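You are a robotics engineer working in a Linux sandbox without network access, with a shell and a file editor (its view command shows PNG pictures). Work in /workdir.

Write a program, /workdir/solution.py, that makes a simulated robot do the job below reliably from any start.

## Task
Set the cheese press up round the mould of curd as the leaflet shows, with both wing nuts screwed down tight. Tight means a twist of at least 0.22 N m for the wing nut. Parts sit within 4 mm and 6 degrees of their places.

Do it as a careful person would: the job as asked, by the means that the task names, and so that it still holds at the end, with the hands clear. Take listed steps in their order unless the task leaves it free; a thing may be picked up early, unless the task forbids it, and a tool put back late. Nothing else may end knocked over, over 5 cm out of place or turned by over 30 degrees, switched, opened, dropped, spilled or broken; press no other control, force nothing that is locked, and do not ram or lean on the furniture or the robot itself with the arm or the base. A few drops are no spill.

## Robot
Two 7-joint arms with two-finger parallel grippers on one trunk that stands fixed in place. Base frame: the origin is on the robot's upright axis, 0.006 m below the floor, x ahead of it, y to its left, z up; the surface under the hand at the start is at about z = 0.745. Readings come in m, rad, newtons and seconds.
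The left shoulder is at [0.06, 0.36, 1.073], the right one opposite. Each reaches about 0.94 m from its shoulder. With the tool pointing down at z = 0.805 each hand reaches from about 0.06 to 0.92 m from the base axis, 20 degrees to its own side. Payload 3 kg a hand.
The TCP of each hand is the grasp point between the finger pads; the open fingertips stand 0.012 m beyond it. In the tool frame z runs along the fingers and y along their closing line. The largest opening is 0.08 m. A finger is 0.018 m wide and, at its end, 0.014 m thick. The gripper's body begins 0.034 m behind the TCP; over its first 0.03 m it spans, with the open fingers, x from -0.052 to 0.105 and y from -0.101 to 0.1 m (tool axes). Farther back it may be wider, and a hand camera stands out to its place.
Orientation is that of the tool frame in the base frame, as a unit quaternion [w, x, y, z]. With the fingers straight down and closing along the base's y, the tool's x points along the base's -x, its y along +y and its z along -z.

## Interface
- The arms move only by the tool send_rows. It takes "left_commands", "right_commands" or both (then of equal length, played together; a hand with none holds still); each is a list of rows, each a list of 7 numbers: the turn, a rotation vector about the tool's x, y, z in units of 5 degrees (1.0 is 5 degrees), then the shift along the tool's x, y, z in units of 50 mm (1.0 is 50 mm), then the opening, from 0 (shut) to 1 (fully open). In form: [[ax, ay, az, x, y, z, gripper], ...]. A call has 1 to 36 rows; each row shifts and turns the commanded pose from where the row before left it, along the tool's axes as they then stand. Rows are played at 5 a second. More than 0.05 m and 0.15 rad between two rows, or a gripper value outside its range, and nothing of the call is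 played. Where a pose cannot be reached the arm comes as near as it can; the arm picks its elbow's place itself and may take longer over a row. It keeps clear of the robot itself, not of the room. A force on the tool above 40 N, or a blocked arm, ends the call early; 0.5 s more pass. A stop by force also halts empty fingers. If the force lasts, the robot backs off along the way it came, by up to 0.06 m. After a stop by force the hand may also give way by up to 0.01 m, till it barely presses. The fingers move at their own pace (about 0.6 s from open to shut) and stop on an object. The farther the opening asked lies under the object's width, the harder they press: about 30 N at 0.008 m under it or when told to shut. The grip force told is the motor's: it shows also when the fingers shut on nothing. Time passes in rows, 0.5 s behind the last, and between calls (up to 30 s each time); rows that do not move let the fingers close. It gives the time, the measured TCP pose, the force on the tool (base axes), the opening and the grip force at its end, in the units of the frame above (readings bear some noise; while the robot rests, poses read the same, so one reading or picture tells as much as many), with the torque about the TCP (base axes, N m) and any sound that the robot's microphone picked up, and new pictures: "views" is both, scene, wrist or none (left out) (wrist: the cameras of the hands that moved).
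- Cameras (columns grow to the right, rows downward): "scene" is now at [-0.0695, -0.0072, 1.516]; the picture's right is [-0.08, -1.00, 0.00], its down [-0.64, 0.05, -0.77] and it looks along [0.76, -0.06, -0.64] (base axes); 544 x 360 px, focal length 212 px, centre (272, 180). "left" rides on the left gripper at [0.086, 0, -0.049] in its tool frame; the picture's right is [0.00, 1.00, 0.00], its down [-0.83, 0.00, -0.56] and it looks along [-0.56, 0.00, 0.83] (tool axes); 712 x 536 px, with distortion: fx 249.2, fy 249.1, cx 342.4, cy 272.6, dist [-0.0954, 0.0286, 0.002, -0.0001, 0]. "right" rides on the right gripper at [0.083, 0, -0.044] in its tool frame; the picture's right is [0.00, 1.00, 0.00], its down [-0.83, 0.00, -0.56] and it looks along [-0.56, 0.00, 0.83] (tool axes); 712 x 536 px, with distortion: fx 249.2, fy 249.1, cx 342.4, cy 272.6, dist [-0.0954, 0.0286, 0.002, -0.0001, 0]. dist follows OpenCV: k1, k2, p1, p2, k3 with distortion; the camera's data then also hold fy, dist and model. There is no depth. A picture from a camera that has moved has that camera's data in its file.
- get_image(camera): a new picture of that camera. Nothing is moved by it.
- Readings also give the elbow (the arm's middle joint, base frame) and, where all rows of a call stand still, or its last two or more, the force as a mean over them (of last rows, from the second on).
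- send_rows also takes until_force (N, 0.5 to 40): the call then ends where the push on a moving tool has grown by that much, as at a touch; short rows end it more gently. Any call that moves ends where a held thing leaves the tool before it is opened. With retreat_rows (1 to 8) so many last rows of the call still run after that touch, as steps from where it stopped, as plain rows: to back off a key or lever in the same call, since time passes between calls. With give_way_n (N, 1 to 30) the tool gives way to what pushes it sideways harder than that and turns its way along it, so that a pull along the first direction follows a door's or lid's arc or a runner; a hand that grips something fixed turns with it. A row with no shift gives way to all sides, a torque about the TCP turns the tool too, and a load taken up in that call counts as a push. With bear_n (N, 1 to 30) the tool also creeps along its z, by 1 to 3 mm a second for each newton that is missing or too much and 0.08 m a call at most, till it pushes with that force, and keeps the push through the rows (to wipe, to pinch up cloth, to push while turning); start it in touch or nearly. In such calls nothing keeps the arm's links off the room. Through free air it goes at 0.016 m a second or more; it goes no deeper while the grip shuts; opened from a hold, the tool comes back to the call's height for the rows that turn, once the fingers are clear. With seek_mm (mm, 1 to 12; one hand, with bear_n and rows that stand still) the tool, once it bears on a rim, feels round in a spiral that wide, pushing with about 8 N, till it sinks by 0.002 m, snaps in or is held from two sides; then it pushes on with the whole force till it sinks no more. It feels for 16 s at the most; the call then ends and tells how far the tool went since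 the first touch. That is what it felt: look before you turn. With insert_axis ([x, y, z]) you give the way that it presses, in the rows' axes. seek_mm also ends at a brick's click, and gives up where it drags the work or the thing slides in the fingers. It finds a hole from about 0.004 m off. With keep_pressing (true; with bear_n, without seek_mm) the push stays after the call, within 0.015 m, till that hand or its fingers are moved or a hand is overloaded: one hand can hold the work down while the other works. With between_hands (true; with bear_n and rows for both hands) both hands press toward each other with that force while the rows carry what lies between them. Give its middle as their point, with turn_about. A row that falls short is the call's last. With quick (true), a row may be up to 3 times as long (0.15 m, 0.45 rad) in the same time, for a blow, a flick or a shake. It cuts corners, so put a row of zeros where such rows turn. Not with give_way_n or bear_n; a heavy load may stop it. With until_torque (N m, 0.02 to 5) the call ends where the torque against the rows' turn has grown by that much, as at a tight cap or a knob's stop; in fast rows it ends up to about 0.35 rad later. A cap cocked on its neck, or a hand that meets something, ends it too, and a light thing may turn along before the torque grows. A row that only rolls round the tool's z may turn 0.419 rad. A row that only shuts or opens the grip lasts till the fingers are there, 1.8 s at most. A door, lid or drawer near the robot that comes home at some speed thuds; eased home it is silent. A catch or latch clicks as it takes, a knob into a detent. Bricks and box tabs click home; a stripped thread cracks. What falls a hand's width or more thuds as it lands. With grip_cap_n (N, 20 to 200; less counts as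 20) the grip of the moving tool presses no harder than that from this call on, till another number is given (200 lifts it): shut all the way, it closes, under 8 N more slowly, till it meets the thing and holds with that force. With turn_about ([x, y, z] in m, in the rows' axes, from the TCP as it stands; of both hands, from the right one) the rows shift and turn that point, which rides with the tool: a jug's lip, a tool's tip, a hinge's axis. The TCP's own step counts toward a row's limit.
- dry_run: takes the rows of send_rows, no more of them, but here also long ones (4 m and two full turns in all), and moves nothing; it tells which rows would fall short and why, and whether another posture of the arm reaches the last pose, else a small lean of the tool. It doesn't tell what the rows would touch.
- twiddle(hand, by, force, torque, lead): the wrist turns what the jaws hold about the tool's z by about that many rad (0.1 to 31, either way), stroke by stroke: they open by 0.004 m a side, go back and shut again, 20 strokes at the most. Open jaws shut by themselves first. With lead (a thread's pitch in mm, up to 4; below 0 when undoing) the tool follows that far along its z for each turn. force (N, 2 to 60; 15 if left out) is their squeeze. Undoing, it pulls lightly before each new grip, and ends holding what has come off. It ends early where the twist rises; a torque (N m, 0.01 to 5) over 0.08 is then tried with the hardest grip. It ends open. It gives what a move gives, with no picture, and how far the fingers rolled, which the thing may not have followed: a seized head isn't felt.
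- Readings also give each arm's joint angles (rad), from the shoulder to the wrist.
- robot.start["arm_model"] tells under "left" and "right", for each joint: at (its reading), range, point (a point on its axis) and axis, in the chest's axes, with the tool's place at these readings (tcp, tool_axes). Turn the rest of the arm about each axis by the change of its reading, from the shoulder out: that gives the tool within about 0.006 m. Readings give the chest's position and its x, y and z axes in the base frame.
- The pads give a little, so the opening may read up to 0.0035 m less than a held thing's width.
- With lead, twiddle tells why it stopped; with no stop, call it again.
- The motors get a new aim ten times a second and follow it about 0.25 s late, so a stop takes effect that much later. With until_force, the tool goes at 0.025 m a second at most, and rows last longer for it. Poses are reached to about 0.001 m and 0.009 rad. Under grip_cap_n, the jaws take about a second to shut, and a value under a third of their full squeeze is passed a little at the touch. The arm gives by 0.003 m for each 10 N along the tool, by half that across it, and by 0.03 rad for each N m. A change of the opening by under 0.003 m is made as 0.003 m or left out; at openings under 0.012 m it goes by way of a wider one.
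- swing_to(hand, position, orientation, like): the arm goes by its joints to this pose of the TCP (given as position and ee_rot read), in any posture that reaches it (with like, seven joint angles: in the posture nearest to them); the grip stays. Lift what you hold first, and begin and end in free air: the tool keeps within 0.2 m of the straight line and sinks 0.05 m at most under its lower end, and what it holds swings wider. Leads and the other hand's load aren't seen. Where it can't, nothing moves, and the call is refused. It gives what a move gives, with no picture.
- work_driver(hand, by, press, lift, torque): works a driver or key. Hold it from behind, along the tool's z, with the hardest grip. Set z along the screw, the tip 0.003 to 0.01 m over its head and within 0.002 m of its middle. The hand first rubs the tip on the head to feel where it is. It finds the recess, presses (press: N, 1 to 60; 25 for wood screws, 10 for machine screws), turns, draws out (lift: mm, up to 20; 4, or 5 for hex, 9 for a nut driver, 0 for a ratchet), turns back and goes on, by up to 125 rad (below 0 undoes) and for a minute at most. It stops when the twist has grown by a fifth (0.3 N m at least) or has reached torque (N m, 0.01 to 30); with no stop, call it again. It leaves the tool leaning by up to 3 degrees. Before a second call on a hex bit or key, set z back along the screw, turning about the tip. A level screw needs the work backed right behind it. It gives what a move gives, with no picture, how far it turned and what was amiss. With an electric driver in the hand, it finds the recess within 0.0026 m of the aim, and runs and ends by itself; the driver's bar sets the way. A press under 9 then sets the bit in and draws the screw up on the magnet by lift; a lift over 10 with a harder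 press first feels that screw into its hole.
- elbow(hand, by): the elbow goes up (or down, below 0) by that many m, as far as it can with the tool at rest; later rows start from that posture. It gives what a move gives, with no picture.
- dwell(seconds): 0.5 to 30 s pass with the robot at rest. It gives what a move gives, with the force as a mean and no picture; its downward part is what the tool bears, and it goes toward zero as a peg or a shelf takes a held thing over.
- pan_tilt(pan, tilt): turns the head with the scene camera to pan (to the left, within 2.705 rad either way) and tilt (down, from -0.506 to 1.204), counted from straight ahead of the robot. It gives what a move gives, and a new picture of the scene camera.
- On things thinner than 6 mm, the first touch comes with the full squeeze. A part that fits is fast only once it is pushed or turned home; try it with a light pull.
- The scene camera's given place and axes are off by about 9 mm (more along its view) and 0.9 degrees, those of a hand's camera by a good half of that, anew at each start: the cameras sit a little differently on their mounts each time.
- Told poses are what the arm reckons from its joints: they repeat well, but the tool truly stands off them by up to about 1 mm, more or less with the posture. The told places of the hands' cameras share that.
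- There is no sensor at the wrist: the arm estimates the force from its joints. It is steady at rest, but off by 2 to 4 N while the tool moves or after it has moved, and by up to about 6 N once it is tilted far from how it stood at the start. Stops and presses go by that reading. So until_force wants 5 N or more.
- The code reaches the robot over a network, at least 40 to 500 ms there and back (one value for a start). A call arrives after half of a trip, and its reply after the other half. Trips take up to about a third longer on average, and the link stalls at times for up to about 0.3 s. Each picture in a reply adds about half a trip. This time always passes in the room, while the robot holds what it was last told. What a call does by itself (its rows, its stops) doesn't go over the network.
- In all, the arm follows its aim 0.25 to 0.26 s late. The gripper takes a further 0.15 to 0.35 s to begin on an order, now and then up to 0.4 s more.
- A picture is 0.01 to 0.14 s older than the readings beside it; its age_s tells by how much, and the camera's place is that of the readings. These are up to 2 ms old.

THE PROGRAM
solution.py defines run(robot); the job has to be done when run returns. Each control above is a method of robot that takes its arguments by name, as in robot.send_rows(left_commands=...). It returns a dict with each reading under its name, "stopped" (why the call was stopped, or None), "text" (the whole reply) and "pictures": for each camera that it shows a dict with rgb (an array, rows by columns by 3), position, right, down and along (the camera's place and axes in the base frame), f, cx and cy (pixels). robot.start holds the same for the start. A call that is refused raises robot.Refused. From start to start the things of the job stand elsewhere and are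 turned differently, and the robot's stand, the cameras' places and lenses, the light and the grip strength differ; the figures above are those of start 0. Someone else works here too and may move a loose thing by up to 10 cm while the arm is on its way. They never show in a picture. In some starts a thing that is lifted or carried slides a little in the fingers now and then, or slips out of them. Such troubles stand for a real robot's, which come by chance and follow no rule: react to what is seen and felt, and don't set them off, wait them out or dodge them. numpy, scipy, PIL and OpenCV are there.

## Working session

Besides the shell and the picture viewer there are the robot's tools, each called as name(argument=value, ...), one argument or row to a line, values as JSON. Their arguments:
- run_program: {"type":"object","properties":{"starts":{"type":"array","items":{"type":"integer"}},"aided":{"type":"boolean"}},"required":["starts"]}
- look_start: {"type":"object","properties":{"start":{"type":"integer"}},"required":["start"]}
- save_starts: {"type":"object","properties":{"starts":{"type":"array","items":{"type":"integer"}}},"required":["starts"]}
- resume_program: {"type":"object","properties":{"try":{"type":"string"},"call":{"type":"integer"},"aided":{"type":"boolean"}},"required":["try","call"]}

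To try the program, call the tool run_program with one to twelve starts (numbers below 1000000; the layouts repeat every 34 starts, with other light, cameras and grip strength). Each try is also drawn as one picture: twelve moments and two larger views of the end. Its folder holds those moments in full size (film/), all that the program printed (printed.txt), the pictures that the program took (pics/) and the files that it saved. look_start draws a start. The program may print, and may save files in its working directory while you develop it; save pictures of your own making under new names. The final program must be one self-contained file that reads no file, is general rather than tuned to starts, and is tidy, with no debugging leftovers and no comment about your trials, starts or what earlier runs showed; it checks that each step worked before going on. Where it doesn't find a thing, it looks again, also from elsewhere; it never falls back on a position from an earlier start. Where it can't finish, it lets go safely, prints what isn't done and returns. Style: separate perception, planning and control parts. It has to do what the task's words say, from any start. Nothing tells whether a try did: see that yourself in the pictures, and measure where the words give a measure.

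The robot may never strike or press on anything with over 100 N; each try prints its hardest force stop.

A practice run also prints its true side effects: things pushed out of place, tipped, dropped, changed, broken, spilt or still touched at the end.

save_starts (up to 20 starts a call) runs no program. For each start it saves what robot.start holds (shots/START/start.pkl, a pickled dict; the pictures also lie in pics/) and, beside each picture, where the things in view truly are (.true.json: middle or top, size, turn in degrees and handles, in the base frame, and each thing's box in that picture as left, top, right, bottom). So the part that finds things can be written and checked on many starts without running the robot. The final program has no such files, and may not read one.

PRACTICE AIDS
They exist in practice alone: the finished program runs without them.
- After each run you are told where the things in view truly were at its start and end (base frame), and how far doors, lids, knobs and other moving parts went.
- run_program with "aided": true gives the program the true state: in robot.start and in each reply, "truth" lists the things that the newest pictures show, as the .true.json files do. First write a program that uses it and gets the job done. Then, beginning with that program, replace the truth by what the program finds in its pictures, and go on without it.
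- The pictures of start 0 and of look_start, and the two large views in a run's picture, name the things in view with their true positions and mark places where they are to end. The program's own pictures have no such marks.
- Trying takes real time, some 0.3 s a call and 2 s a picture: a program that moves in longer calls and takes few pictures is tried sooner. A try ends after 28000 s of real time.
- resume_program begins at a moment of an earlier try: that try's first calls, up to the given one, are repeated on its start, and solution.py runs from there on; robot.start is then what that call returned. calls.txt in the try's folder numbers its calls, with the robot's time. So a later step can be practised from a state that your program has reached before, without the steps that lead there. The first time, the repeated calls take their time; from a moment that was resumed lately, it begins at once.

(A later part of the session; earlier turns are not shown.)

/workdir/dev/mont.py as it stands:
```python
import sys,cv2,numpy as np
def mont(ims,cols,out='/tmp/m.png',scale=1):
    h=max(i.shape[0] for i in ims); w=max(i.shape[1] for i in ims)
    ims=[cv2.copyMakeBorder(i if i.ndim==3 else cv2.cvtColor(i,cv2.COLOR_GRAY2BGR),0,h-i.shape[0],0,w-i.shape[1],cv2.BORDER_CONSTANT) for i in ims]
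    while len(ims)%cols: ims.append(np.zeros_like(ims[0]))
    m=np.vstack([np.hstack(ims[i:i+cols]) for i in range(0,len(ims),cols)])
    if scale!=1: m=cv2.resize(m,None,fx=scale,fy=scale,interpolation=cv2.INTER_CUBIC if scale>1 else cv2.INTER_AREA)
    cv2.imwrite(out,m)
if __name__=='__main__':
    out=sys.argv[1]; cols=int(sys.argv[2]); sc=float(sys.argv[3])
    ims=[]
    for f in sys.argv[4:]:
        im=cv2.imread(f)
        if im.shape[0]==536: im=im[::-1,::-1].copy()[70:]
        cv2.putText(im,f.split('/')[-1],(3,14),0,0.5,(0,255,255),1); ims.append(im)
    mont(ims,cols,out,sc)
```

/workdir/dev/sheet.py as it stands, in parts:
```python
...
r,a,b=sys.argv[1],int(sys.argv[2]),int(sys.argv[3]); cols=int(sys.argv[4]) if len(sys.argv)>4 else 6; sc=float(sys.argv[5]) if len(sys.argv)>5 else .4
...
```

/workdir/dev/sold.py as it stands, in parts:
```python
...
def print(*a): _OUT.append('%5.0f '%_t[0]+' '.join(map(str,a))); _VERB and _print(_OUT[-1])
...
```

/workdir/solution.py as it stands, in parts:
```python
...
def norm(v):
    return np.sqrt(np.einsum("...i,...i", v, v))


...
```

run_program(
  starts=[1012,1013,1014,1015,1016,1017,1018,1019,1020,1021,1022,1023],
  aided=false,
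)

```text
start 1012: the program ran to its end; ended at 1386 s after 559 calls; force stops 0; side effects: none; picture: runs/036_start1012/film.png
truly, at the start (base frame, m): cheese press base middle [0.682, 0.041, 0.868], turned -73.0 degrees; whey tray middle [0.617, 0.261, 0.757], turned -77.0 degrees; cheese mould middle [0.794, 0.248, 0.785], turned -81.0 degrees; follower disc middle [0.791, 0.37, 0.761], turned -64.0 degrees; pusher block middle [0.608, 0.395, 0.775], turned -70.0 degrees; pressure bar middle [0.874, 0.063, 0.754], turned -79.0 degrees; gauge pin middle [0.798, -0.282, 0.794], turned -74.0 degrees; press spring middle [0.76, -0.147, 0.773], turned -74.0 degrees; press spring middle [0.779, -0.215, 0.773], turned -74.0 degrees; top bar middle [0.898, -0.276, 0.753], turned -84.0 degrees; steel washer middle [0.692, -0.166, 0.764], turned -74.0 degrees; steel washer middle [0.711, -0.234, 0.764], turned -74.0 degrees; wing nut middle [0.63, -0.184, 0.764], turned -74.0 degrees; wing nut middle [0.649, -0.251, 0.764], turned -74.0 degrees; fittings board middle [0.715, -0.228, 0.762], turned -74.0 degrees
truly, at the end (base frame, m): cheese press base middle [0.682, 0.039, 0.868], turned -76.0 degrees; whey tray middle [0.682, 0.04, 0.788], turned -94.0 degrees; cheese mould middle [0.681, 0.04, 0.819], turned 7.0 degrees; follower disc middle [0.681, 0.04, 0.845], turned -65.0 degrees; pusher block middle [0.681, 0.04, 0.869], turned -71.0 degrees; pressure bar middle [0.682, 0.039, 0.908], turned -76.0 degrees; gauge pin middle [0.683, 0.04, 0.958], turned -44.0 degrees; press spring middle [0.704, -0.045, 0.936], turned -75.0 degrees; press spring middle [0.66, 0.125, 0.937], turned -74.0 degrees; top bar middle [0.683, 0.04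, 0.965], turned -76.0 degrees; steel washer middle [0.704, -0.046, 0.974], turned -61.0 degrees; steel washer middle [0.661, 0.125, 0.975], turned -16.0 degrees; wing nut middle [0.704, -0.046, 0.986], turned 54.0 degrees; wing nut middle [0.66, 0.125, 0.987], turned -76.0 degrees; fittings board middle [0.715, -0.228, 0.762], turned -74.0 degrees
The press is set up, and both wing nuts are tight.

start 1013: the program ran to its end; ended at 1624 s after 643 calls; force stops 0; side effects: none; picture: runs/036_start1013/film.png
truly, at the start (base frame, m): cheese press base middle [0.695, 0.096, 0.855], turned -73.0 degrees; whey tray middle [0.726, 0.322, 0.744], turned -73.0 degrees; cheese mould middle [0.878, 0.301, 0.772], turned -84.0 degrees; follower disc middle [0.806, 0.487, 0.748], turned -109.0 degrees; pusher block middle [0.653, 0.499, 0.762], turned -99.0 degrees; pressure bar middle [0.849, 0.069, 0.741], turned -86.0 degrees; gauge pin middle [0.777, -0.29, 0.781], turned -91.0 degrees; press spring middle [0.78, -0.15, 0.76], turned -91.0 degrees; press spring middle [0.779, -0.22, 0.76], turned -91.0 degrees; top bar middle [0.879, -0.172, 0.74], turned -88.0 degrees; steel washer middle [0.71, -0.148, 0.751], turned -91.0 degrees; steel washer middle [0.709, -0.218, 0.751], turned -91.0 degrees; wing nut middle [0.645, -0.146, 0.751], turned -91.0 degrees; wing nut middle [0.644, -0.216, 0.751], turned -91.0 degrees; fittings board middle [0.714, -0.213, 0.749], turned -91.0 degrees
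truly, at the end (base frame, m): cheese press base middle [0.695, 0.096, 0.855], turned -73.0 degrees; whey tray middle [0.695, 0.096, 0.775], turned -87.0 degrees; cheese mould middle [0.695, 0.096, 0.807], turned -100.0 degrees; follower disc middle [0.695, 0.096, 0.832], turned -122.0 degrees; pusher block middle [0.694, 0.096, 0.856], turned -113.0 degrees; pressure bar middle [0.695, 0.096, 0.895], turned -74.0 degrees; gauge pin middle [0.695, 0.097, 0.945], turned -44.0 degrees; press spring middle [0.721, 0.012, 0.924], turned -75.0 degrees; press spring middle [0.67, 0.182, 0.924], turned 61.0 degrees; top bar middle [0.695, 0.097, 0.952], turned -73.0 degrees; steel washer middle [0.72, 0.012, 0.961], turned -72.0 degrees; steel washer middle [0.67, 0.181, 0.962], turned 16.0 degrees; wing nut middle [0.72, 0.012, 0.974], turned -175.0 degrees; wing nut middle [0.669, 0.18, 0.974], turned -157.0 degrees; fittings board middle [0.714, -0.213, 0.749], turned -91.0 degrees
Looking again: the cheese mould is not where it was expected.
Looking again: the top bar is not where it was expected.
The press is set up, and both wing nuts are tight.

start 1014: the program ran to its end; ended at 1895 s after 794 calls; force stops 0; side effects: none; picture: runs/036_start1014/film.png
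truly, at the start (base frame, m): cheese press base middle [0.701, -0.025, 0.859], turned -86.0 degrees; whey tray middle [0.681, 0.192, 0.748], turned -94.0 degrees; cheese mould middle [0.83, 0.196, 0.776], turned -76.0 degrees; follower disc middle [0.89, 0.323, 0.752], turned -97.0 degrees; pusher block middle [0.796, 0.294, 0.766], turned -101.0 degrees; pressure bar middle [0.829, -0.079, 0.745], turned -95.0 degrees; gauge pin middle [0.772, -0.387, 0.785], turned -75.0 degrees; press spring middle [0.735, -0.252, 0.764], turned -75.0 degrees; press spring middle [0.753, -0.319, 0.764], turned -75.0 degrees; top bar middle [0.855, -0.333, 0.744], turned -93.0 degrees; steel washer middle [0.668, -0.27, 0.755], turned -75.0 degrees; steel washer middle [0.686, -0.337, 0.755], turned -75.0 degrees; wing nut middle [0.605, -0.287, 0.755], turned -75.0 degrees; wing nut middle [0.623, -0.354, 0.755], turned -75.0 degrees; fittings board middle [0.689, -0.331, 0.753], turned -75.0 degrees
truly, at the end (base frame, m): cheese press base middle [0.715, -0.037, 0.859], turned -96.0 degrees; whey tray middle [0.716, -0.038, 0.778], turned -132.0 degrees; cheese mould middle [0.717, -0.038, 0.81], turned -37.0 degrees; follower disc middle [0.717, -0.037, 0.836], turned -148.0 degrees; pusher block middle [0.716, -0.037, 0.86], turned -123.0 degrees; pressure bar middle [0.715, -0.037, 0.899], turned 84.0 degrees; gauge pin middle [0.715, -0.038, 0.949], turned -51.0 degrees; press spring middle [0.706, -0.126, 0.927], turned -81.0 degrees; press spring middle [0.725, 0.049, 0.928], turned -80.0 degrees; top bar middle [0.715, -0.038, 0.956], turned 84.0 degrees; steel washer middle [0.706, -0.125, 0.965], turned 51.0 degrees; steel washer middle [0.725, 0.05, 0.965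], turned -35.0 degrees; wing nut middle [0.706, -0.125, 0.977], turned 104.0 degrees; wing nut middle [0.724, 0.05, 0.978], turned -107.0 degrees; fittings board middle [0.689, -0.331, 0.753], turned -75.0 degrees
Looking again: the steel washer has turned in the fingers.
Looking again: the steel washer won't go home.
The press is set up, and both wing nuts are tight.

start 1015: the program ran to its end; ended at 1411 s after 577 calls; force stops 0; side effects: none; picture: runs/036_start1015/film.png
truly, at the start (base frame, m): cheese press base middle [0.69, 0.107, 0.855], turned -84.0 degrees; whey tray middle [0.625, 0.316, 0.744], turned -84.0 degrees; cheese mould middle [0.832, 0.33, 0.772], turned -122.0 degrees; follower disc middle [0.745, 0.467, 0.748], turned -81.0 degrees; pusher block middle [0.603, 0.476, 0.762], turned -90.0 degrees; pressure bar middle [0.841, 0.101, 0.741], turned -73.0 degrees; gauge pin middle [0.791, -0.318, 0.781], turned -100.0 degrees; press spring middle [0.815, -0.18, 0.76], turned -100.0 degrees; press spring middle [0.803, -0.249, 0.76], turned -100.0 degrees; top bar middle [0.916, -0.178, 0.74], turned -86.0 degrees; steel washer middle [0.746, -0.168, 0.752], turned -100.0 degrees; steel washer middle [0.734, -0.237, 0.752], turned -100.0 degrees; wing nut middle [0.682, -0.157, 0.751], turned -100.0 degrees; wing nut middle [0.67, -0.226, 0.751], turned -100.0 degrees; fittings board middle [0.74, -0.233, 0.749], turned -100.0 degrees
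truly, at the end (base frame, m): cheese press base middle [0.69, 0.107, 0.855], turned -84.0 degrees; whey tray middle [0.69, 0.107, 0.775], turned -138.0 degrees; cheese mould middle [0.691, 0.108, 0.807], turned 142.0 degrees; follower disc middle [0.691, 0.108, 0.832], turned -105.0 degrees; pusher block middle [0.69, 0.107, 0.856], turned -113.0 degrees; pressure bar middle [0.69, 0.106, 0.895], turned -83.0 degrees; gauge pin middle [0.691, 0.107, 0.945], turned -64.0 degrees; press spring middle [0.7, 0.02, 0.924], turned -79.0 degrees; press spring middle [0.68, 0.195, 0.925], turned -40.0 degrees; top bar middle [0.691, 0.107, 0.952], turned -84.0 degrees; steel washer middle [0.7, 0.019, 0.961], turned -79.0 degrees; steel washer middle [0.68, 0.194, 0.962], turned -128.0 degrees; wing nut middle [0.7, 0.019, 0.974], turned 78.0 degrees; wing nut middle [0.68, 0.194, 0.975], turned -84.0 degrees; fittings board middle [0.74, -0.233, 0.749], turned -100.0 degrees
The press is set up, and both wing nuts are tight.

start 1016: the program ran to its end; ended at 1526 s after 682 calls; force stops 0; side effects: none; picture: runs/036_start1016/film.png
truly, at the start (base frame, m): cheese press base middle [0.673, -0.039, 0.853], turned -99.0 degrees; whey tray middle [0.69, 0.191, 0.743], turned -99.0 degrees; cheese mould middle [0.869, 0.121, 0.771], turned -94.0 degrees; follower disc middle [0.874, 0.282, 0.746], turned -100.0 degrees; pusher block middle [0.764, 0.344, 0.76], turned -132.0 degrees; pressure bar middle [0.832, -0.077, 0.739], turned -100.0 degrees; gauge pin middle [0.731, -0.407, 0.779], turned -73.0 degrees; press spring middle [0.69, -0.273, 0.758], turned -73.0 degrees; press spring middle [0.711, -0.34, 0.758], turned -73.0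 degrees; top bar middle [0.854, -0.345, 0.738], turned -82.0 degrees; steel washer middle [0.623, -0.294, 0.75], turned -73.0 degrees; steel washer middle [0.644, -0.361, 0.75], turned -73.0 degrees; wing nut middle [0.561, -0.313, 0.749], turned -73.0 degrees; wing nut middle [0.582, -0.38, 0.749], turned -73.0 degrees; fittings board middle [0.647, -0.355, 0.747], turned -73.0 degrees
truly, at the end (base frame, m): cheese press base middle [0.673, -0.039, 0.853], turned -98.0 degrees; whey tray middle [0.672, -0.038, 0.773], turned -134.0 degrees; cheese mould middle [0.671, -0.038, 0.805], turned -43.0 degrees; follower disc middle [0.671, -0.038, 0.831], turned -169.0 degrees; pusher block middle [0.671, -0.037, 0.855], turned -156.0 degrees; pressure bar middle [0.672, -0.039, 0.893], turned 81.0 degrees; gauge pin middle [0.674, -0.039, 0.943], turned -53.0 degrees; press spring middle [0.659, -0.124, 0.922], turned -67.0 degrees; press spring middle [0.686, 0.049, 0.923], turned -54.0 degrees; top bar middle [0.674, -0.039, 0.95], turned -98.0 degrees; steel washer middle [0.66, -0.126, 0.959], turned -52.0 degrees; steel washer middle [0.686, 0.048, 0.96], turned -8.0 degrees; wing nut middle [0.66, -0.126, 0.972], turned -15.0 degrees; wing nut middle [0.686, 0.048, 0.973], turned -115.0 degrees; fittings board middle [0.647, -0.355, 0.747], turned -73.0 degrees
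Looking again: the top bar can't be seated as it is held.
The press is set up, and both wing nuts are tight.

start 1017: the program ran to its end; ended at 1820 s after 627 calls; force stops 0; side effects: none; picture: runs/036_start1017/film.png
truly, at the start (base frame, m): cheese press base middle [0.72, 0.011, 0.859], turned -93.0 degrees; whey tray middle [0.595, 0.241, 0.748], turned -94.0 degrees; cheese mould middle [0.768, 0.266, 0.776], turned -94.0 degrees; follower disc middle [0.786, 0.43, 0.752], turned -75.0 degrees; pusher block middle [0.69, 0.379, 0.766], turned -60.0 degrees; pressure bar middle [0.838, 0.042, 0.745], turned -88.0 degrees; gauge pin middle [0.761, -0.321, 0.785], turned -72.0 degrees; press spring middle [0.717, -0.188, 0.764], turned -72.0 degrees; press spring middle [0.739, -0.255, 0.764], turned -72.0 degrees; top bar middle [0.834, -0.288, 0.744], turned -87.0 degrees; steel washer middle [0.651, -0.21, 0.756], turned -72.0 degrees; steel washer middle [0.672, -0.276, 0.756], turned -72.0 degrees; wing nut middle [0.589, -0.23, 0.755], turned -72.0 degrees; wing nut middle [0.61, -0.297, 0.755], turned -72.0 degrees; fittings board middle [0.675, -0.27, 0.753], turned -72.0 degrees
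truly, at the end (base frame, m): cheese press base middle [0.72, 0.01, 0.859], turned -93.0 degrees; whey tray middle [0.719, 0.01, 0.779], turned -96.0 degrees; cheese mould middle [0.719, 0.01, 0.811], turned -115.0 degrees; follower disc middle [0.719, 0.01, 0.837], turned -124.0 degrees; pusher block middle [0.719, 0.01, 0.861], turned -78.0 degrees; pressure bar middle [0.72, 0.011, 0.899], turned -94.0 degrees; gauge pin middle [0.72, 0.01, 0.949], turned -45.0 degrees; press spring middle [0.715, -0.077, 0.928], turned -61.0 degrees; press spring middle [0.725, 0.1, 0.929], turned 29.0 degrees; top bar middle [0.72, 0.011, 0.956], turned 87.0 degrees; steel washer middle [0.715, -0.078, 0.965], turned -46.0 degrees; steel washer middle [0.725, 0.098, 0.966], turned -1.0 degrees; wing nut middle [0.715, -0.078, 0.978], turned 46.0 degrees; wing nut middle [0.724, 0.098, 0.979], turned -106.0 degrees; fittings board middle [0.675, -0.27, 0.753], turned -72.0 degrees
Looking again: the wing nut has left the fingers.
The press is set up, and both wing nuts are tight.

start 1018: the program ran to its end; ended at 1443 s after 575 calls; force stops 0; side effects: none; picture: runs/036_start1018/film.png
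truly, at the start (base frame, m): cheese press base middle [0.711, 0.048, 0.867], turned -77.0 degrees; whey tray middle [0.643, 0.256, 0.756], turned -83.0 degrees; cheese mould middle [0.78, 0.309, 0.784], turned -74.0 degrees; follower disc middle [0.702, 0.467, 0.76], turned -65.0 degrees; pusher block middle [0.544, 0.365, 0.774], turned -58.0 degrees; pressure bar middle [0.847, 0.11, 0.753], turned -88.0 degrees; gauge pin middle [0.755, -0.282, 0.793], turned -82.0 degrees; press spring middle [0.736, -0.143, 0.772], turned -82.0 degrees; press spring middle [0.745, -0.212, 0.772], turned -82.0 degrees; top bar middle [0.837, -0.261, 0.752], turned -83.0 degrees; steel washer middle [0.667, -0.152, 0.764], turned -82.0 degrees; steel washer middle [0.676, -0.222, 0.764], turned -82.0 degrees; wing nut middle [0.602, -0.161, 0.763], turned -82.0 degrees; wing nut middle [0.612, -0.23, 0.763], turned -82.0 degrees; fittings board middle [0.68, -0.216, 0.761], turned -82.0 degrees; leaflet middle [1.021, 0.16, 0.877], turned -79.0 degrees
truly, at the end (base frame, m): cheese press base middle [0.711, 0.047, 0.867], turned -80.0 degrees; whey tray middle [0.71, 0.047, 0.787], turned -116.0 degrees; cheese mould middle [0.709, 0.047, 0.819], turned -79.0 degrees; follower disc middle [0.71, 0.047, 0.844], turned -86.0 degrees; pusher block middle [0.709, 0.047, 0.868], turned -63.0 degrees; pressure bar middle [0.711, 0.047, 0.907], turned -80.0 degrees; gauge pin middle [0.71, 0.047, 0.957], turned -56.0 degrees; press spring middle [0.727, -0.04, 0.936], turned -87.0 degrees; press spring middle [0.695, 0.134, 0.936], turned 18.0 degrees; top bar middle [0.71, 0.047, 0.964], turned -80.0 degrees; steel washer middle [0.726, -0.04, 0.974], turned -89.0 degrees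; steel washer middle [0.695, 0.134, 0.974], turned -12.0 degrees; wing nut middle [0.727, -0.04, 0.986], turned -169.0 degrees; wing nut middle [0.695, 0.133, 0.986], turned 138.0 degrees; fittings board middle [0.68, -0.216, 0.761], turned -82.0 degrees
The press is set up, and both wing nuts are tight.

start 1019: the program ran to its end; ended at 1502 s after 596 calls; force stops 0; side effects: none; picture: runs/036_start1019/film.png
truly, at the start (base frame, m): cheese press base middle [0.699, 0.049, 0.859], turned -92.0 degrees; whey tray middle [0.652, 0.256, 0.748], turned -86.0 degrees; cheese mould middle [0.842, 0.257, 0.776], turned -59.0 degrees; follower disc middle [0.739, 0.422, 0.752], turned -108.0 degrees; pusher block middle [0.651, 0.411, 0.766], turned -94.0 degrees; pressure bar middle [0.831, 0.042, 0.745], turned -87.0 degrees; gauge pin middle [0.77, -0.316, 0.785], turned -90.0 degrees; press spring middle [0.77, -0.176, 0.764], turned -90.0 degrees; press spring middle [0.77, -0.246, 0.764], turned -90.0 degrees; top bar middle [0.872, -0.253, 0.744], turned -100.0 degrees; steel washer middle [0.7, -0.176, 0.756], turned -90.0 degrees; steel washer middle [0.7, -0.246, 0.756], turned -90.0 degrees; wing nut middle [0.635, -0.176, 0.755], turned -90.0 degrees; wing nut middle [0.635, -0.246, 0.755], turned -90.0 degrees; fittings board middle [0.705, -0.241, 0.753], turned -90.0 degrees
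truly, at the end (base frame, m): cheese press base middle [0.699, 0.049, 0.859], turned -92.0 degrees; whey tray middle [0.699, 0.048, 0.779], turned -118.0 degrees; cheese mould middle [0.7, 0.049, 0.811], turned 179.0 degrees; follower disc middle [0.699, 0.049, 0.836], turned -140.0 degrees; pusher block middle [0.699, 0.049, 0.86], turned -111.0 degrees; pressure bar middle [0.7, 0.048, 0.899], turned -92.0 degrees; gauge pin middle [0.699, 0.049, 0.949], turned -62.0 degrees; press spring middle [0.695, -0.04, 0.928], turned -77.0 degrees; press spring middle [0.702, 0.136, 0.929], turned 43.0 degrees; top bar middle [0.699, 0.049, 0.956], turned -92.0 degrees; steel washer middle [0.695, -0.04, 0.965], turned -77.0 degrees; steel washer middle [0.703, 0.137, 0.966], turned -2.0 degrees; wing nut middle [0.695, -0.039, 0.978], turned 13.0 degrees; wing nut middle [0.702, 0.136, 0.979], turned -106.0 degrees; fittings board middle [0.705, -0.241, 0.753], turned -90.0 degrees
The press is set up, and both wing nuts are tight.

start 1020: the program ran to its end; ended at 1396 s after 576 calls; force stops 0; side effects: none; picture: runs/036_start1020/film.png
truly, at the start (base frame, m): cheese press base middle [0.721, -0.097, 0.868], turned -105.0 degrees; whey tray middle [0.658, 0.146, 0.758], turned -108.0 degrees; cheese mould middle [0.833, 0.143, 0.786], turned -64.0 degrees; follower disc middle [0.778, 0.309, 0.761], turned -109.0 degrees; pusher block middle [0.666, 0.287, 0.775], turned -117.0 degrees; pressure bar middle [0.851, -0.09, 0.754], turned -95.0 degrees; gauge pin middle [0.745, -0.446, 0.794], turned -95.0 degrees; press spring middle [0.756, -0.306, 0.773], turned -95.0 degrees; press spring middle [0.751, -0.376, 0.773],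 turned -95.0 degrees; top bar middle [0.848, -0.396, 0.753], turned -95.0 degrees; steel washer middle [0.687, -0.3, 0.765], turned -95.0 degrees; steel washer middle [0.681, -0.37, 0.765], turned -95.0 degrees; wing nut middle [0.622, -0.295, 0.764], turned -95.0 degrees; wing nut middle [0.616, -0.365, 0.764], turned -95.0 degrees; fittings board middle [0.686, -0.366, 0.762], turned -95.0 degrees
truly, at the end (base frame, m): cheese press base middle [0.72, -0.097, 0.868], turned -105.0 degrees; whey tray middle [0.719, -0.096, 0.788], turned -125.0 degrees; cheese mould middle [0.719, -0.097, 0.82], turned -97.0 degrees; follower disc middle [0.718, -0.096, 0.846], turned -20.0 degrees; pusher block middle [0.718, -0.097, 0.869], turned -147.0 degrees; pressure bar middle [0.721, -0.098, 0.908], turned 75.0 degrees; gauge pin middle [0.72, -0.098, 0.958], turned -81.0 degrees; press spring middle [0.697, -0.183, 0.937], turned -170.0 degrees; press spring middle [0.743, -0.012, 0.938], turned -60.0 degrees; top bar middle [0.72, -0.098, 0.965], turned -105.0 degrees; steel washer middle [0.697, -0.182, 0.974], turned -75.0 degrees; steel washer middle [0.743, -0.013, 0.975], turned -18.0 degrees; wing nut middle [0.697, -0.182, 0.987], turned -57.0 degrees; wing nut middle [0.743, -0.012, 0.988], turned -95.0 degrees; fittings board middle [0.686, -0.366, 0.762], turned -95.0 degrees
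The press is set up, and both wing nuts are tight.

start 1021: the program ran to its end; ended at 1475 s after 579 calls; force stops 0; side effects: none; picture: runs/036_start1021/film.png
truly, at the start (base frame, m): cheese press base middle [0.669, 0.023, 0.871], turned -76.0 degrees; whey tray middle [0.631, 0.247, 0.76], turned -102.0 degrees; cheese mould middle [0.808, 0.27, 0.788], turned -90.0 degrees; follower disc middle [0.683, 0.437, 0.764], turned -89.0 degrees; pusher block middle [0.577, 0.417, 0.778], turned -91.0 degrees; pressure bar middle [0.828, 0.055, 0.757], turned -71.0 degrees; gauge pin middle [0.763, -0.327, 0.797], turned -78.0 degrees; press spring middle [0.734, -0.191, 0.776], turned -78.0 degrees; press spring middle [0.749, -0.259, 0.776], turned -78.0 degrees; top bar middle [0.907, -0.233, 0.756], turned -97.0 degrees; steel washer middle [0.666, -0.205, 0.768], turned -78.0 degrees; steel washer middle [0.68, -0.274, 0.768], turned -78.0 degrees; wing nut middle [0.602, -0.219, 0.767], turned -78.0 degrees; wing nut middle [0.617, -0.287, 0.767], turned -78.0 degrees; fittings board middle [0.684, -0.268, 0.765], turned -78.0 degrees
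truly, at the end (base frame, m): cheese press base middle [0.675, 0.021, 0.871], turned -79.0 degrees; whey tray middle [0.675, 0.021, 0.791], turned -120.0 degrees; cheese mould middle [0.674, 0.021, 0.823], turned -78.0 degrees; follower disc middle [0.675, 0.022, 0.848], turned -108.0 degrees; pusher block middle [0.675, 0.022, 0.872], turned -95.0 degrees; pressure bar middle [0.675, 0.022, 0.911], turned -79.0 degrees; gauge pin middle [0.675, 0.022, 0.961], turned -52.0 degrees; press spring middle [0.693, -0.066, 0.94], turned -64.0 degrees; press spring middle [0.659, 0.108, 0.94], turned -49.0 degrees; top bar middle [0.676, 0.022, 0.968], turned -79.0 degrees; steel washer middle [0.692, -0.065, 0.977], turned -73.0 degrees; steel washer middle [0.658, 0.107, 0.978], turned -5.0 degrees; wing nut middle [0.692, -0.065, 0.99], turned 52.0 degrees; wing nut middle [0.657, 0.107, 0.99], turned -78.0 degrees; fittings board middle [0.684, -0.268, 0.765], turned -78.0 degrees
The press is set up, and both wing nuts are tight.

start 1022: the program ran to its end; ended at 1390 s after 573 calls; force stops 0; side effects: none; picture: runs/036_start1022/film.png
truly, at the start (base frame, m): cheese press base middle [0.673, -0.006, 0.864], turned -88.0 degrees; whey tray middle [0.701, 0.244, 0.753], turned -75.0 degrees; cheese mould middle [0.863, 0.201, 0.781], turned -77.0 degrees; follower disc middle [0.786, 0.396, 0.757], turned -117.0 degrees; pusher block middle [0.565, 0.34, 0.771], turned -55.0 degrees; pressure bar middle [0.829, -0.02, 0.75], turned -88.0 degrees; gauge pin middle [0.779, -0.337, 0.79], turned -85.0 degrees; press spring middle [0.766, -0.198, 0.769], turned -85.0 degrees; press spring middle [0.773, -0.268, 0.769], turned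 -85.0 degrees; top bar middle [0.878, -0.269, 0.749], turned -79.0 degrees; steel washer middle [0.697, -0.204, 0.76], turned -85.0 degrees; steel washer middle [0.703, -0.274, 0.76], turned -85.0 degrees; wing nut middle [0.632, -0.21, 0.76], turned -85.0 degrees; wing nut middle [0.638, -0.28, 0.76], turned -85.0 degrees; fittings board middle [0.708, -0.268, 0.758], turned -85.0 degrees
truly, at the end (base frame, m): cheese press base middle [0.672, -0.006, 0.864], turned -88.0 degrees; whey tray middle [0.671, -0.006, 0.784], turned -119.0 degrees; cheese mould middle [0.67, -0.006, 0.815], turned -29.0 degrees; follower disc middle [0.671, -0.006, 0.841], turned -131.0 degrees; pusher block middle [0.672, -0.006, 0.865], turned -69.0 degrees; pressure bar middle [0.672, -0.005, 0.904], turned -88.0 degrees; gauge pin middle [0.672, -0.006, 0.954], turned -51.0 degrees; press spring middle [0.676, -0.094, 0.933], turned -142.0 degrees; press spring middle [0.668, 0.083, 0.933], turned -67.0 degrees; top bar middle [0.672, -0.006, 0.961], turned -88.0 degrees; steel washer middle [0.675, -0.094, 0.97], turned 64.0 degrees; steel washer middle [0.669, 0.083, 0.97], turned -14.0 degrees; wing nut middle [0.675, -0.094, 0.982], turned 123.0 degrees; wing nut middle [0.668, 0.082, 0.983], turned -104.0 degrees; fittings board middle [0.708, -0.268, 0.758], turned -85.0 degrees
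The press is set up, and both wing nuts are tight.

start 1023: the program ran to its end; ended at 1378 s after 581 calls; force stops 0; side effects: none; picture: runs/036_start1023/film.png
truly, at the start (base frame, m): cheese press base middle [0.713, -0.025, 0.864], turned -94.0 degrees; whey tray middle [0.621, 0.195, 0.753], turned -91.0 degrees; cheese mould middle [0.795, 0.181, 0.781], turned -91.0 degrees; follower disc middle [0.821, 0.3, 0.757], turned -94.0 degrees; pusher block middle [0.645, 0.303, 0.771], turned -55.0 degrees; pressure bar middle [0.84, -0.059, 0.75], turned -100.0 degrees; gauge pin middle [0.68, -0.372, 0.79], turned -103.0 degrees; press spring middle [0.712, -0.236, 0.769], turned -103.0 degrees; press spring middle [0.696, -0.304, 0.769], turned -103.0 degrees; top bar middle [0.851, -0.341, 0.749], turned -100.0 degrees; steel washer middle [0.644, -0.22, 0.76], turned -103.0 degrees; steel washer middle [0.628, -0.288, 0.76], turned -103.0 degrees; wing nut middle [0.58, -0.205, 0.76], turned -103.0 degrees; wing nut middle [0.565, -0.273, 0.76], turned -103.0 degrees; fittings board middle [0.634, -0.284, 0.758], turned -103.0 degrees
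truly, at the end (base frame, m): cheese press base middle [0.712, -0.026, 0.864], turned -94.0 degrees; whey tray middle [0.712, -0.026, 0.783], turned -93.0 degrees; cheese mould middle [0.711, -0.026, 0.815], turned -81.0 degrees; follower disc middle [0.711, -0.027, 0.841], turned -114.0 degrees; pusher block middle [0.711, -0.026, 0.865], turned -75.0 degrees; pressure bar middle [0.711, -0.026, 0.904], turned 86.0 degrees; gauge pin middle [0.711, -0.025, 0.954], turned -77.0 degrees; press spring middle [0.706, -0.112, 0.933], turned -92.0 degrees; press spring middle [0.718, 0.062, 0.932], turned -3.0 degrees; top bar middle [0.712, -0.025, 0.961], turned -94.0 degrees; steel washer middle [0.706, -0.114, 0.97], turned -93.0 degrees; steel washer middle [0.718, 0.062, 0.97], turned -110.0 degrees; wing nut middle [0.706, -0.114, 0.983], turned -110.0 degrees; wing nut middle [0.718, 0.062, 0.982], turned 45.0 degrees; fittings board middle [0.634, -0.284, 0.758], turned -103.0 degrees
The press is set up, and both wing nuts are tight.
```

```bash
cd /workdir/dev; cat > /tmp/chk.py <<'E'
import numpy as np
# base x y z yaw | tray | mould | follower | pusher | pressure bar + yaw | pin | springs | top bar + yaw | washers | nuts   (mm, from the run's reply)
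D={
1012:"682 39 868 -76|682 40 788|681 40 819|681 40 845|681 40 869|682 39 908 -76|683 40 958|704 -45 936|660 125 937|683 40 965 -76|704 -46 974|661 125 975|704 -46 986|660 125 987",
1013:"695 96 855 -73|695 96 775|695 96 807|695 96 832|694 96 856|695 96 895 -74|695 97 945|721 12 924|670 182 924|695 97 952 -73|720 12 961|670 181 962|720 12 974|669 180 974",
1014:"715 -37 859 -96|716 -38 778|717 -38 810|717 -37 836|716 -37 860|715 -37 899 84|715 -38 949|706 -126 927|725 49 928|715 -38 956 84|706 -125 965|725 50 965|706 -125 977|724 50 978",
1015:"690 107 855 -84|690 107 775|691 108 807|691 108 832|690 107 856|690 106 895 -83|691 107 945|700 20 924|680 195 925|691 107 952 -84|700 19 961|680 194 962|700 19 974|680 194 975",
1016:"673 -39 853 -98|672 -38 773|671 -38 805|671 -38 831|671 -37 855|672 -39 893 81|674 -39 943|659 -124 922|686 49 923|674 -39 950 -98|660 -126 959|686 48 960|660 -126 972|686 48 973",
1017:"720 10 859 -93|719 10 779|719 10 811|719 10 837|719 10 861|720 11 899 -94|720 10 949|715 -77 928|725 100 929|720 11 956 87|715 -78 965|725 98 966|715 -78 978|724 98 979",
1018:"711 47 867 -80|710 47 787|709 47 819|710 47 844|709 47 868|711 47 907 -80|710 47 957|727 -40 936|695 134 936|710 47 964 -80|726 -40 974|695 134 974|727 -40 986|695 133 986",
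1019:"699 49 859 -92|699 48 779|700 49 811|699 49 836|699 49 860|700 48 899 -92|699 49 949|695 -40 928|702 136 929|699 49 956 -92|695 -40 965|703 137 966|695 -39 978|702 136 979",
1020:"720 -97 868 -105|719 -96 788|719 -97 820|718 -96 846|718 -97 869|721 -98 908 75|720 -98 958|697 -183 937|743 -12 938|720 -98 965 -105|697 -182 974|743 -13 975|697 -182 987|743 -12 988",
1021:"675 21 871 -79|675 21 791|674 21 823|675 22 848|675 22 872|675 22 911 -79|675 22 961|693 -66 940|659 108 940|676 22 968 -79|692 -65 977|658 107 978|692 -65 990|657 107 990",
1022:"672 -6 864 -88|671 -6 784|670 -6 815|671 -6 841|672 -6 865|672 -5 904 -88|672 -6 954|676 -94 933|668 83 933|672 -6 961 -88|675 -94 970|669 83 970|675 -94 982|668 82 983",
1023:"712 -26 864 -94|712 -26 783|711 -26 815|711 -27 841|711 -26 865|711 -26 904 86|711 -25 954|706 -112 933|718 62 932|712 -25 961 -94|706 -114 970|718 62 970|706 -114 983|718 62 982"}
N="tray mould follower pusher pbar pin spring spring tbar washer washer nut nut".split()
XS=[0,0,0,0,0,0,88,-88,0,88,-88,88,-88]; H=[43,75,101,125,164,213,193,193,220,230,230,242,242]
for k,s in D.items():
    b,*P=[np.array(x.split(),float) for x in s.split('|')]; a=np.radians(b[3])
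    e=[np.linalg.norm(p[:3]-[b[0]+x*np.cos(a),b[1]+x*np.sin(a),b[2]-123+h]) for p,x,h in zip(P,XS,H)]
    print(k,'worst %.1f mm (%s)'%(max(e),N[int(np.argmax(e))]),'bar yaw',[abs((p[3]-b[3]+90)%180-90) for p in P if len(p)>3],'nut heights',[p[2]-b[2]+123 for p in P[-2:]])
E
python /tmp/chk.py | sed 's/np.float64//g'; cmp ../solution.py ../runs/036_start1012/solution.py && echo same file; cat sheet.py
python - <<'E'
import cv2,glob,numpy as np,os
T=[]
for s in range(1012,1024):
    f=sorted(glob.glob(f'/workdir/runs/036_start{s}/pics/*.png'),key=lambda f:int(os.path.basename(f).split('_')[0]))[-1]
    im=cv2.resize(cv2.imread(f)[60:460,90:600],(408,320)); cv2.putText(im,str(s),(5,22),0,.7,(0,255,255),2); T.append(im)
cv2.imwrite('/tmp/ends.png',np.vstack([np.hstack(T[i:i+4]) for i in (0,4,8)]))
E
```

```text
1012 worst 2.5 mm (spring) bar yaw [(0.0), (0.0)] nut heights [(241.0), (242.0)]
1013 worst 2.2 mm (spring) bar yaw [(1.0), (0.0)] nut heights [(242.0), (242.0)]
1014 worst 2.5 mm (spring) bar yaw [(0.0), (0.0)] nut heights [(241.0), (242.0)]
1015 worst 1.7 mm (follower) bar yaw [(1.0), (0.0)] nut heights [(242.0), (243.0)]
1016 worst 2.9 mm (spring) bar yaw [(1.0), (0.0)] nut heights [(242.0), (243.0)]
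1017 worst 2.2 mm (spring) bar yaw [(1.0), (0.0)] nut heights [(242.0), (243.0)]
1018 worst 2.2 mm (pusher) bar yaw [(0.0), (0.0)] nut heights [(242.0), (242.0)]
1019 worst 1.7 mm (pbar) bar yaw [(0.0), (0.0)] nut heights [(242.0), (243.0)]
1020 worst 2.2 mm (follower) bar yaw [(0.0), (0.0)] nut heights [(242.0), (243.0)]
1021 worst 1.7 mm (spring) bar yaw [(0.0), (0.0)] nut heights [(242.0), (242.0)]
1022 worst 2.2 mm (mould) bar yaw [(0.0), (0.0)] nut heights [(241.0), (242.0)]
1023 worst 2.1 mm (spring) bar yaw [(0.0), (0.0)] nut heights [(242.0), (241.0)]
same file
"sheet.py run from to [cols] [scale]: the program's pictures of a try"
import sys,glob,cv2,os
from mont import mont
r,a,b=sys.argv[1],int(sys.argv[2]),int(sys.argv[3]); cols=int(sys.argv[4]) if len(sys.argv)>4 else 6; sc=float(sys.argv[5]) if len(sys.argv)>5 else .4
F=sorted((int(os.path.basename(f).split('_')[0]),f) for f in glob.glob(f'/workdir/runs/{r}/pics/*.png')); out=[]
for n,f in F:
    if a<=n<=b:
        im=cv2.imread(f)[::-1,::-1]
        if 'crop' in sys.argv: im=im[40:340,220:520]
        im=cv2.resize(im,None,fx=sc,fy=sc,interpolation=cv2.INTER_AREA if sc<1 else cv2.INTER_CUBIC); cv2.putText(im,str(n),(3,16),0,.55,(0,255,255),2); out.append(im)
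mont(out,cols)
```

View /tmp/ends.png

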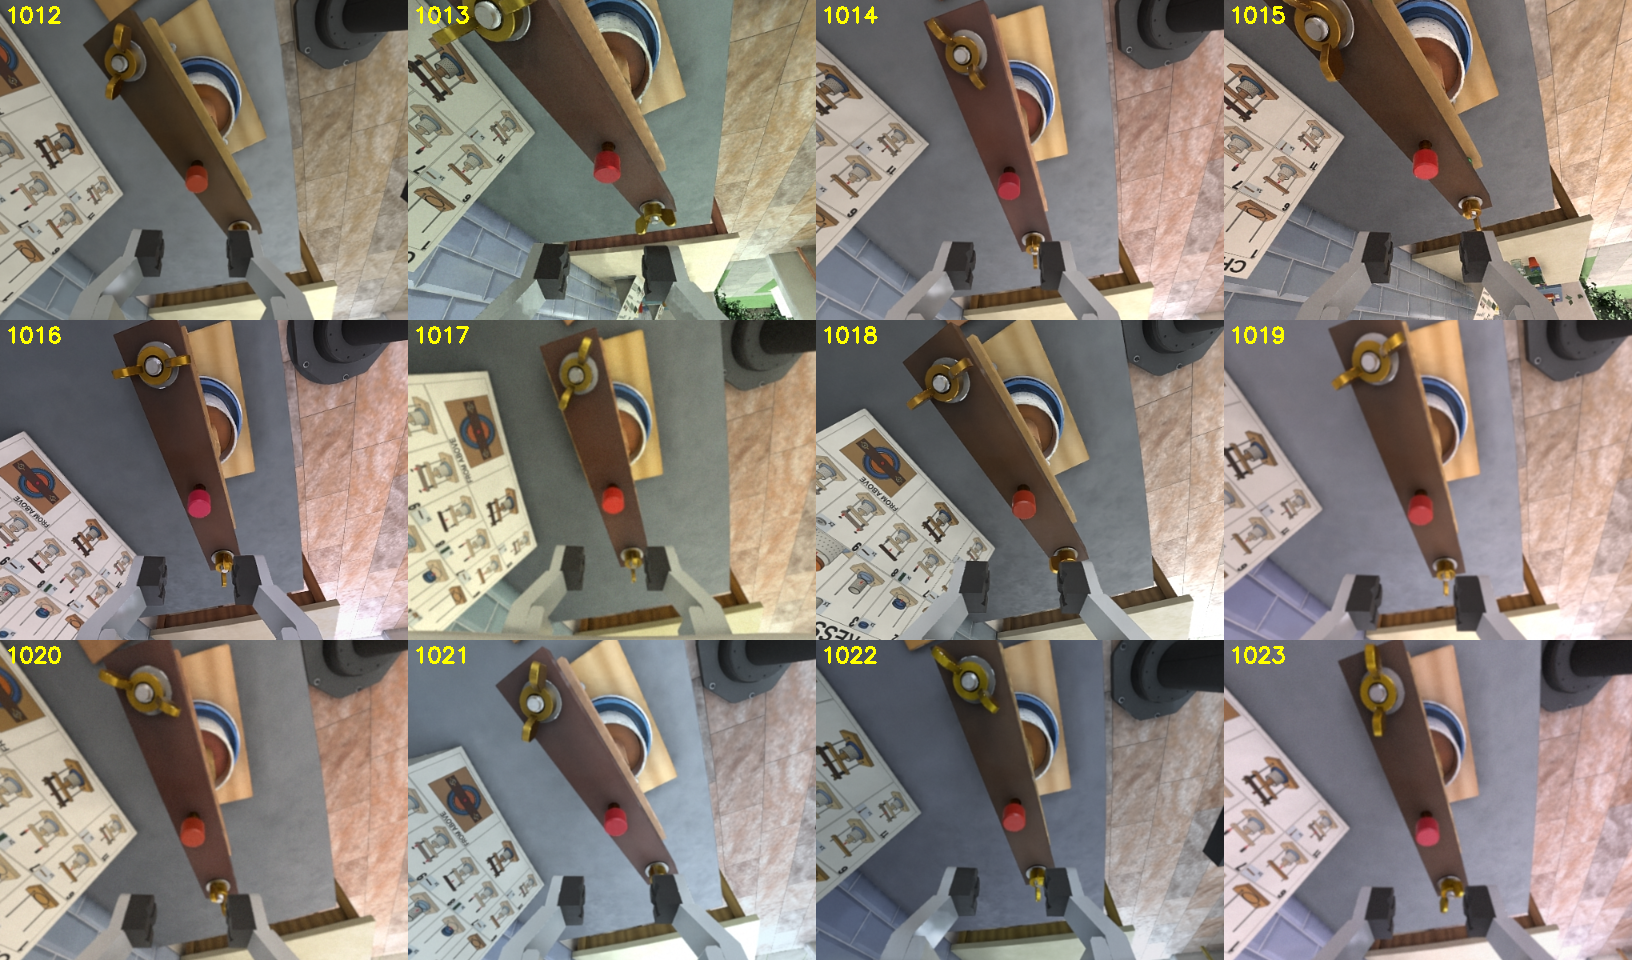

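View /workdir/runs/036_start1014/film.png

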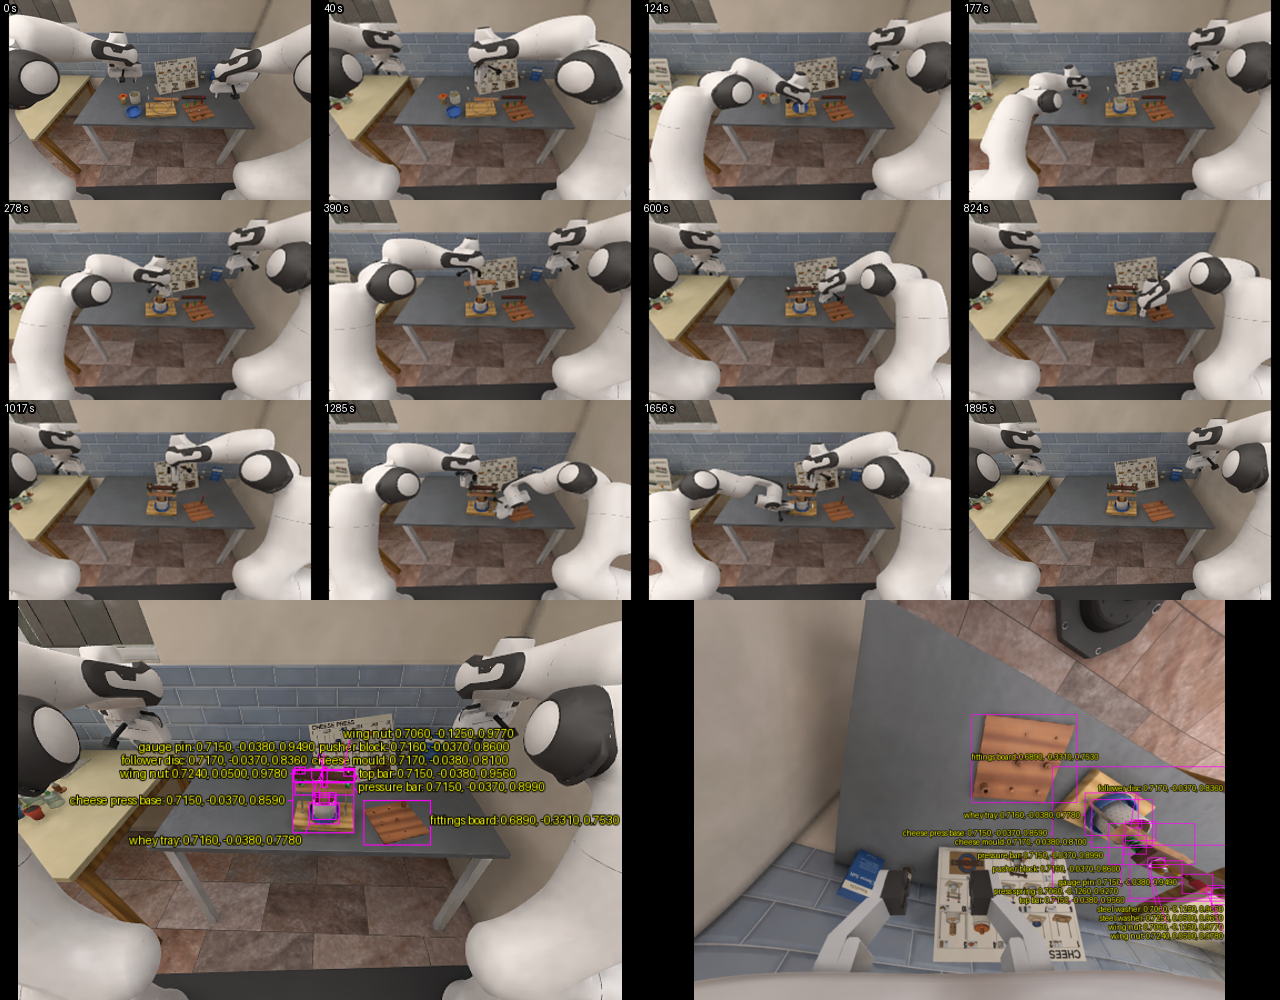

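```bash
cd /workdir; grep -n -i "trial\b\|earlier run\|start [0-9]\|debug\|todo\|open(\|\.load(\|imread\|sleep" solution.py; grep -n "print(" solution.py; grep -n "^# [A-Z][a-z]*$\|^# The shapes" solution.py; python -m py_compile solution.py && echo ok; cmp solution.py runs/036_start1023/solution.py && echo "identical to the file that was run"
```

```text
718:        def misfit(trial):
719:            gaps = ray_gaps(trial)[good]
721:            return np.r_[gaps, 0.5 * edges, trial / 0.05]
2310:                    print(f"Looking again: {setback}.")
2331:            print("The press is set up, and both wing nuts are tight.")
2333:            print(f"Giving up: {trouble}.")
2334:            print("Not fitted:", ", ".join(step.shape.name for step in to_do) + ".")
2336:                print("The wing nuts are not tight.")
20:# Geometry
353:# The shapes of the things
456:# Perception
1118:# Planning
1750:# Control
ok
identical to the file that was run
```

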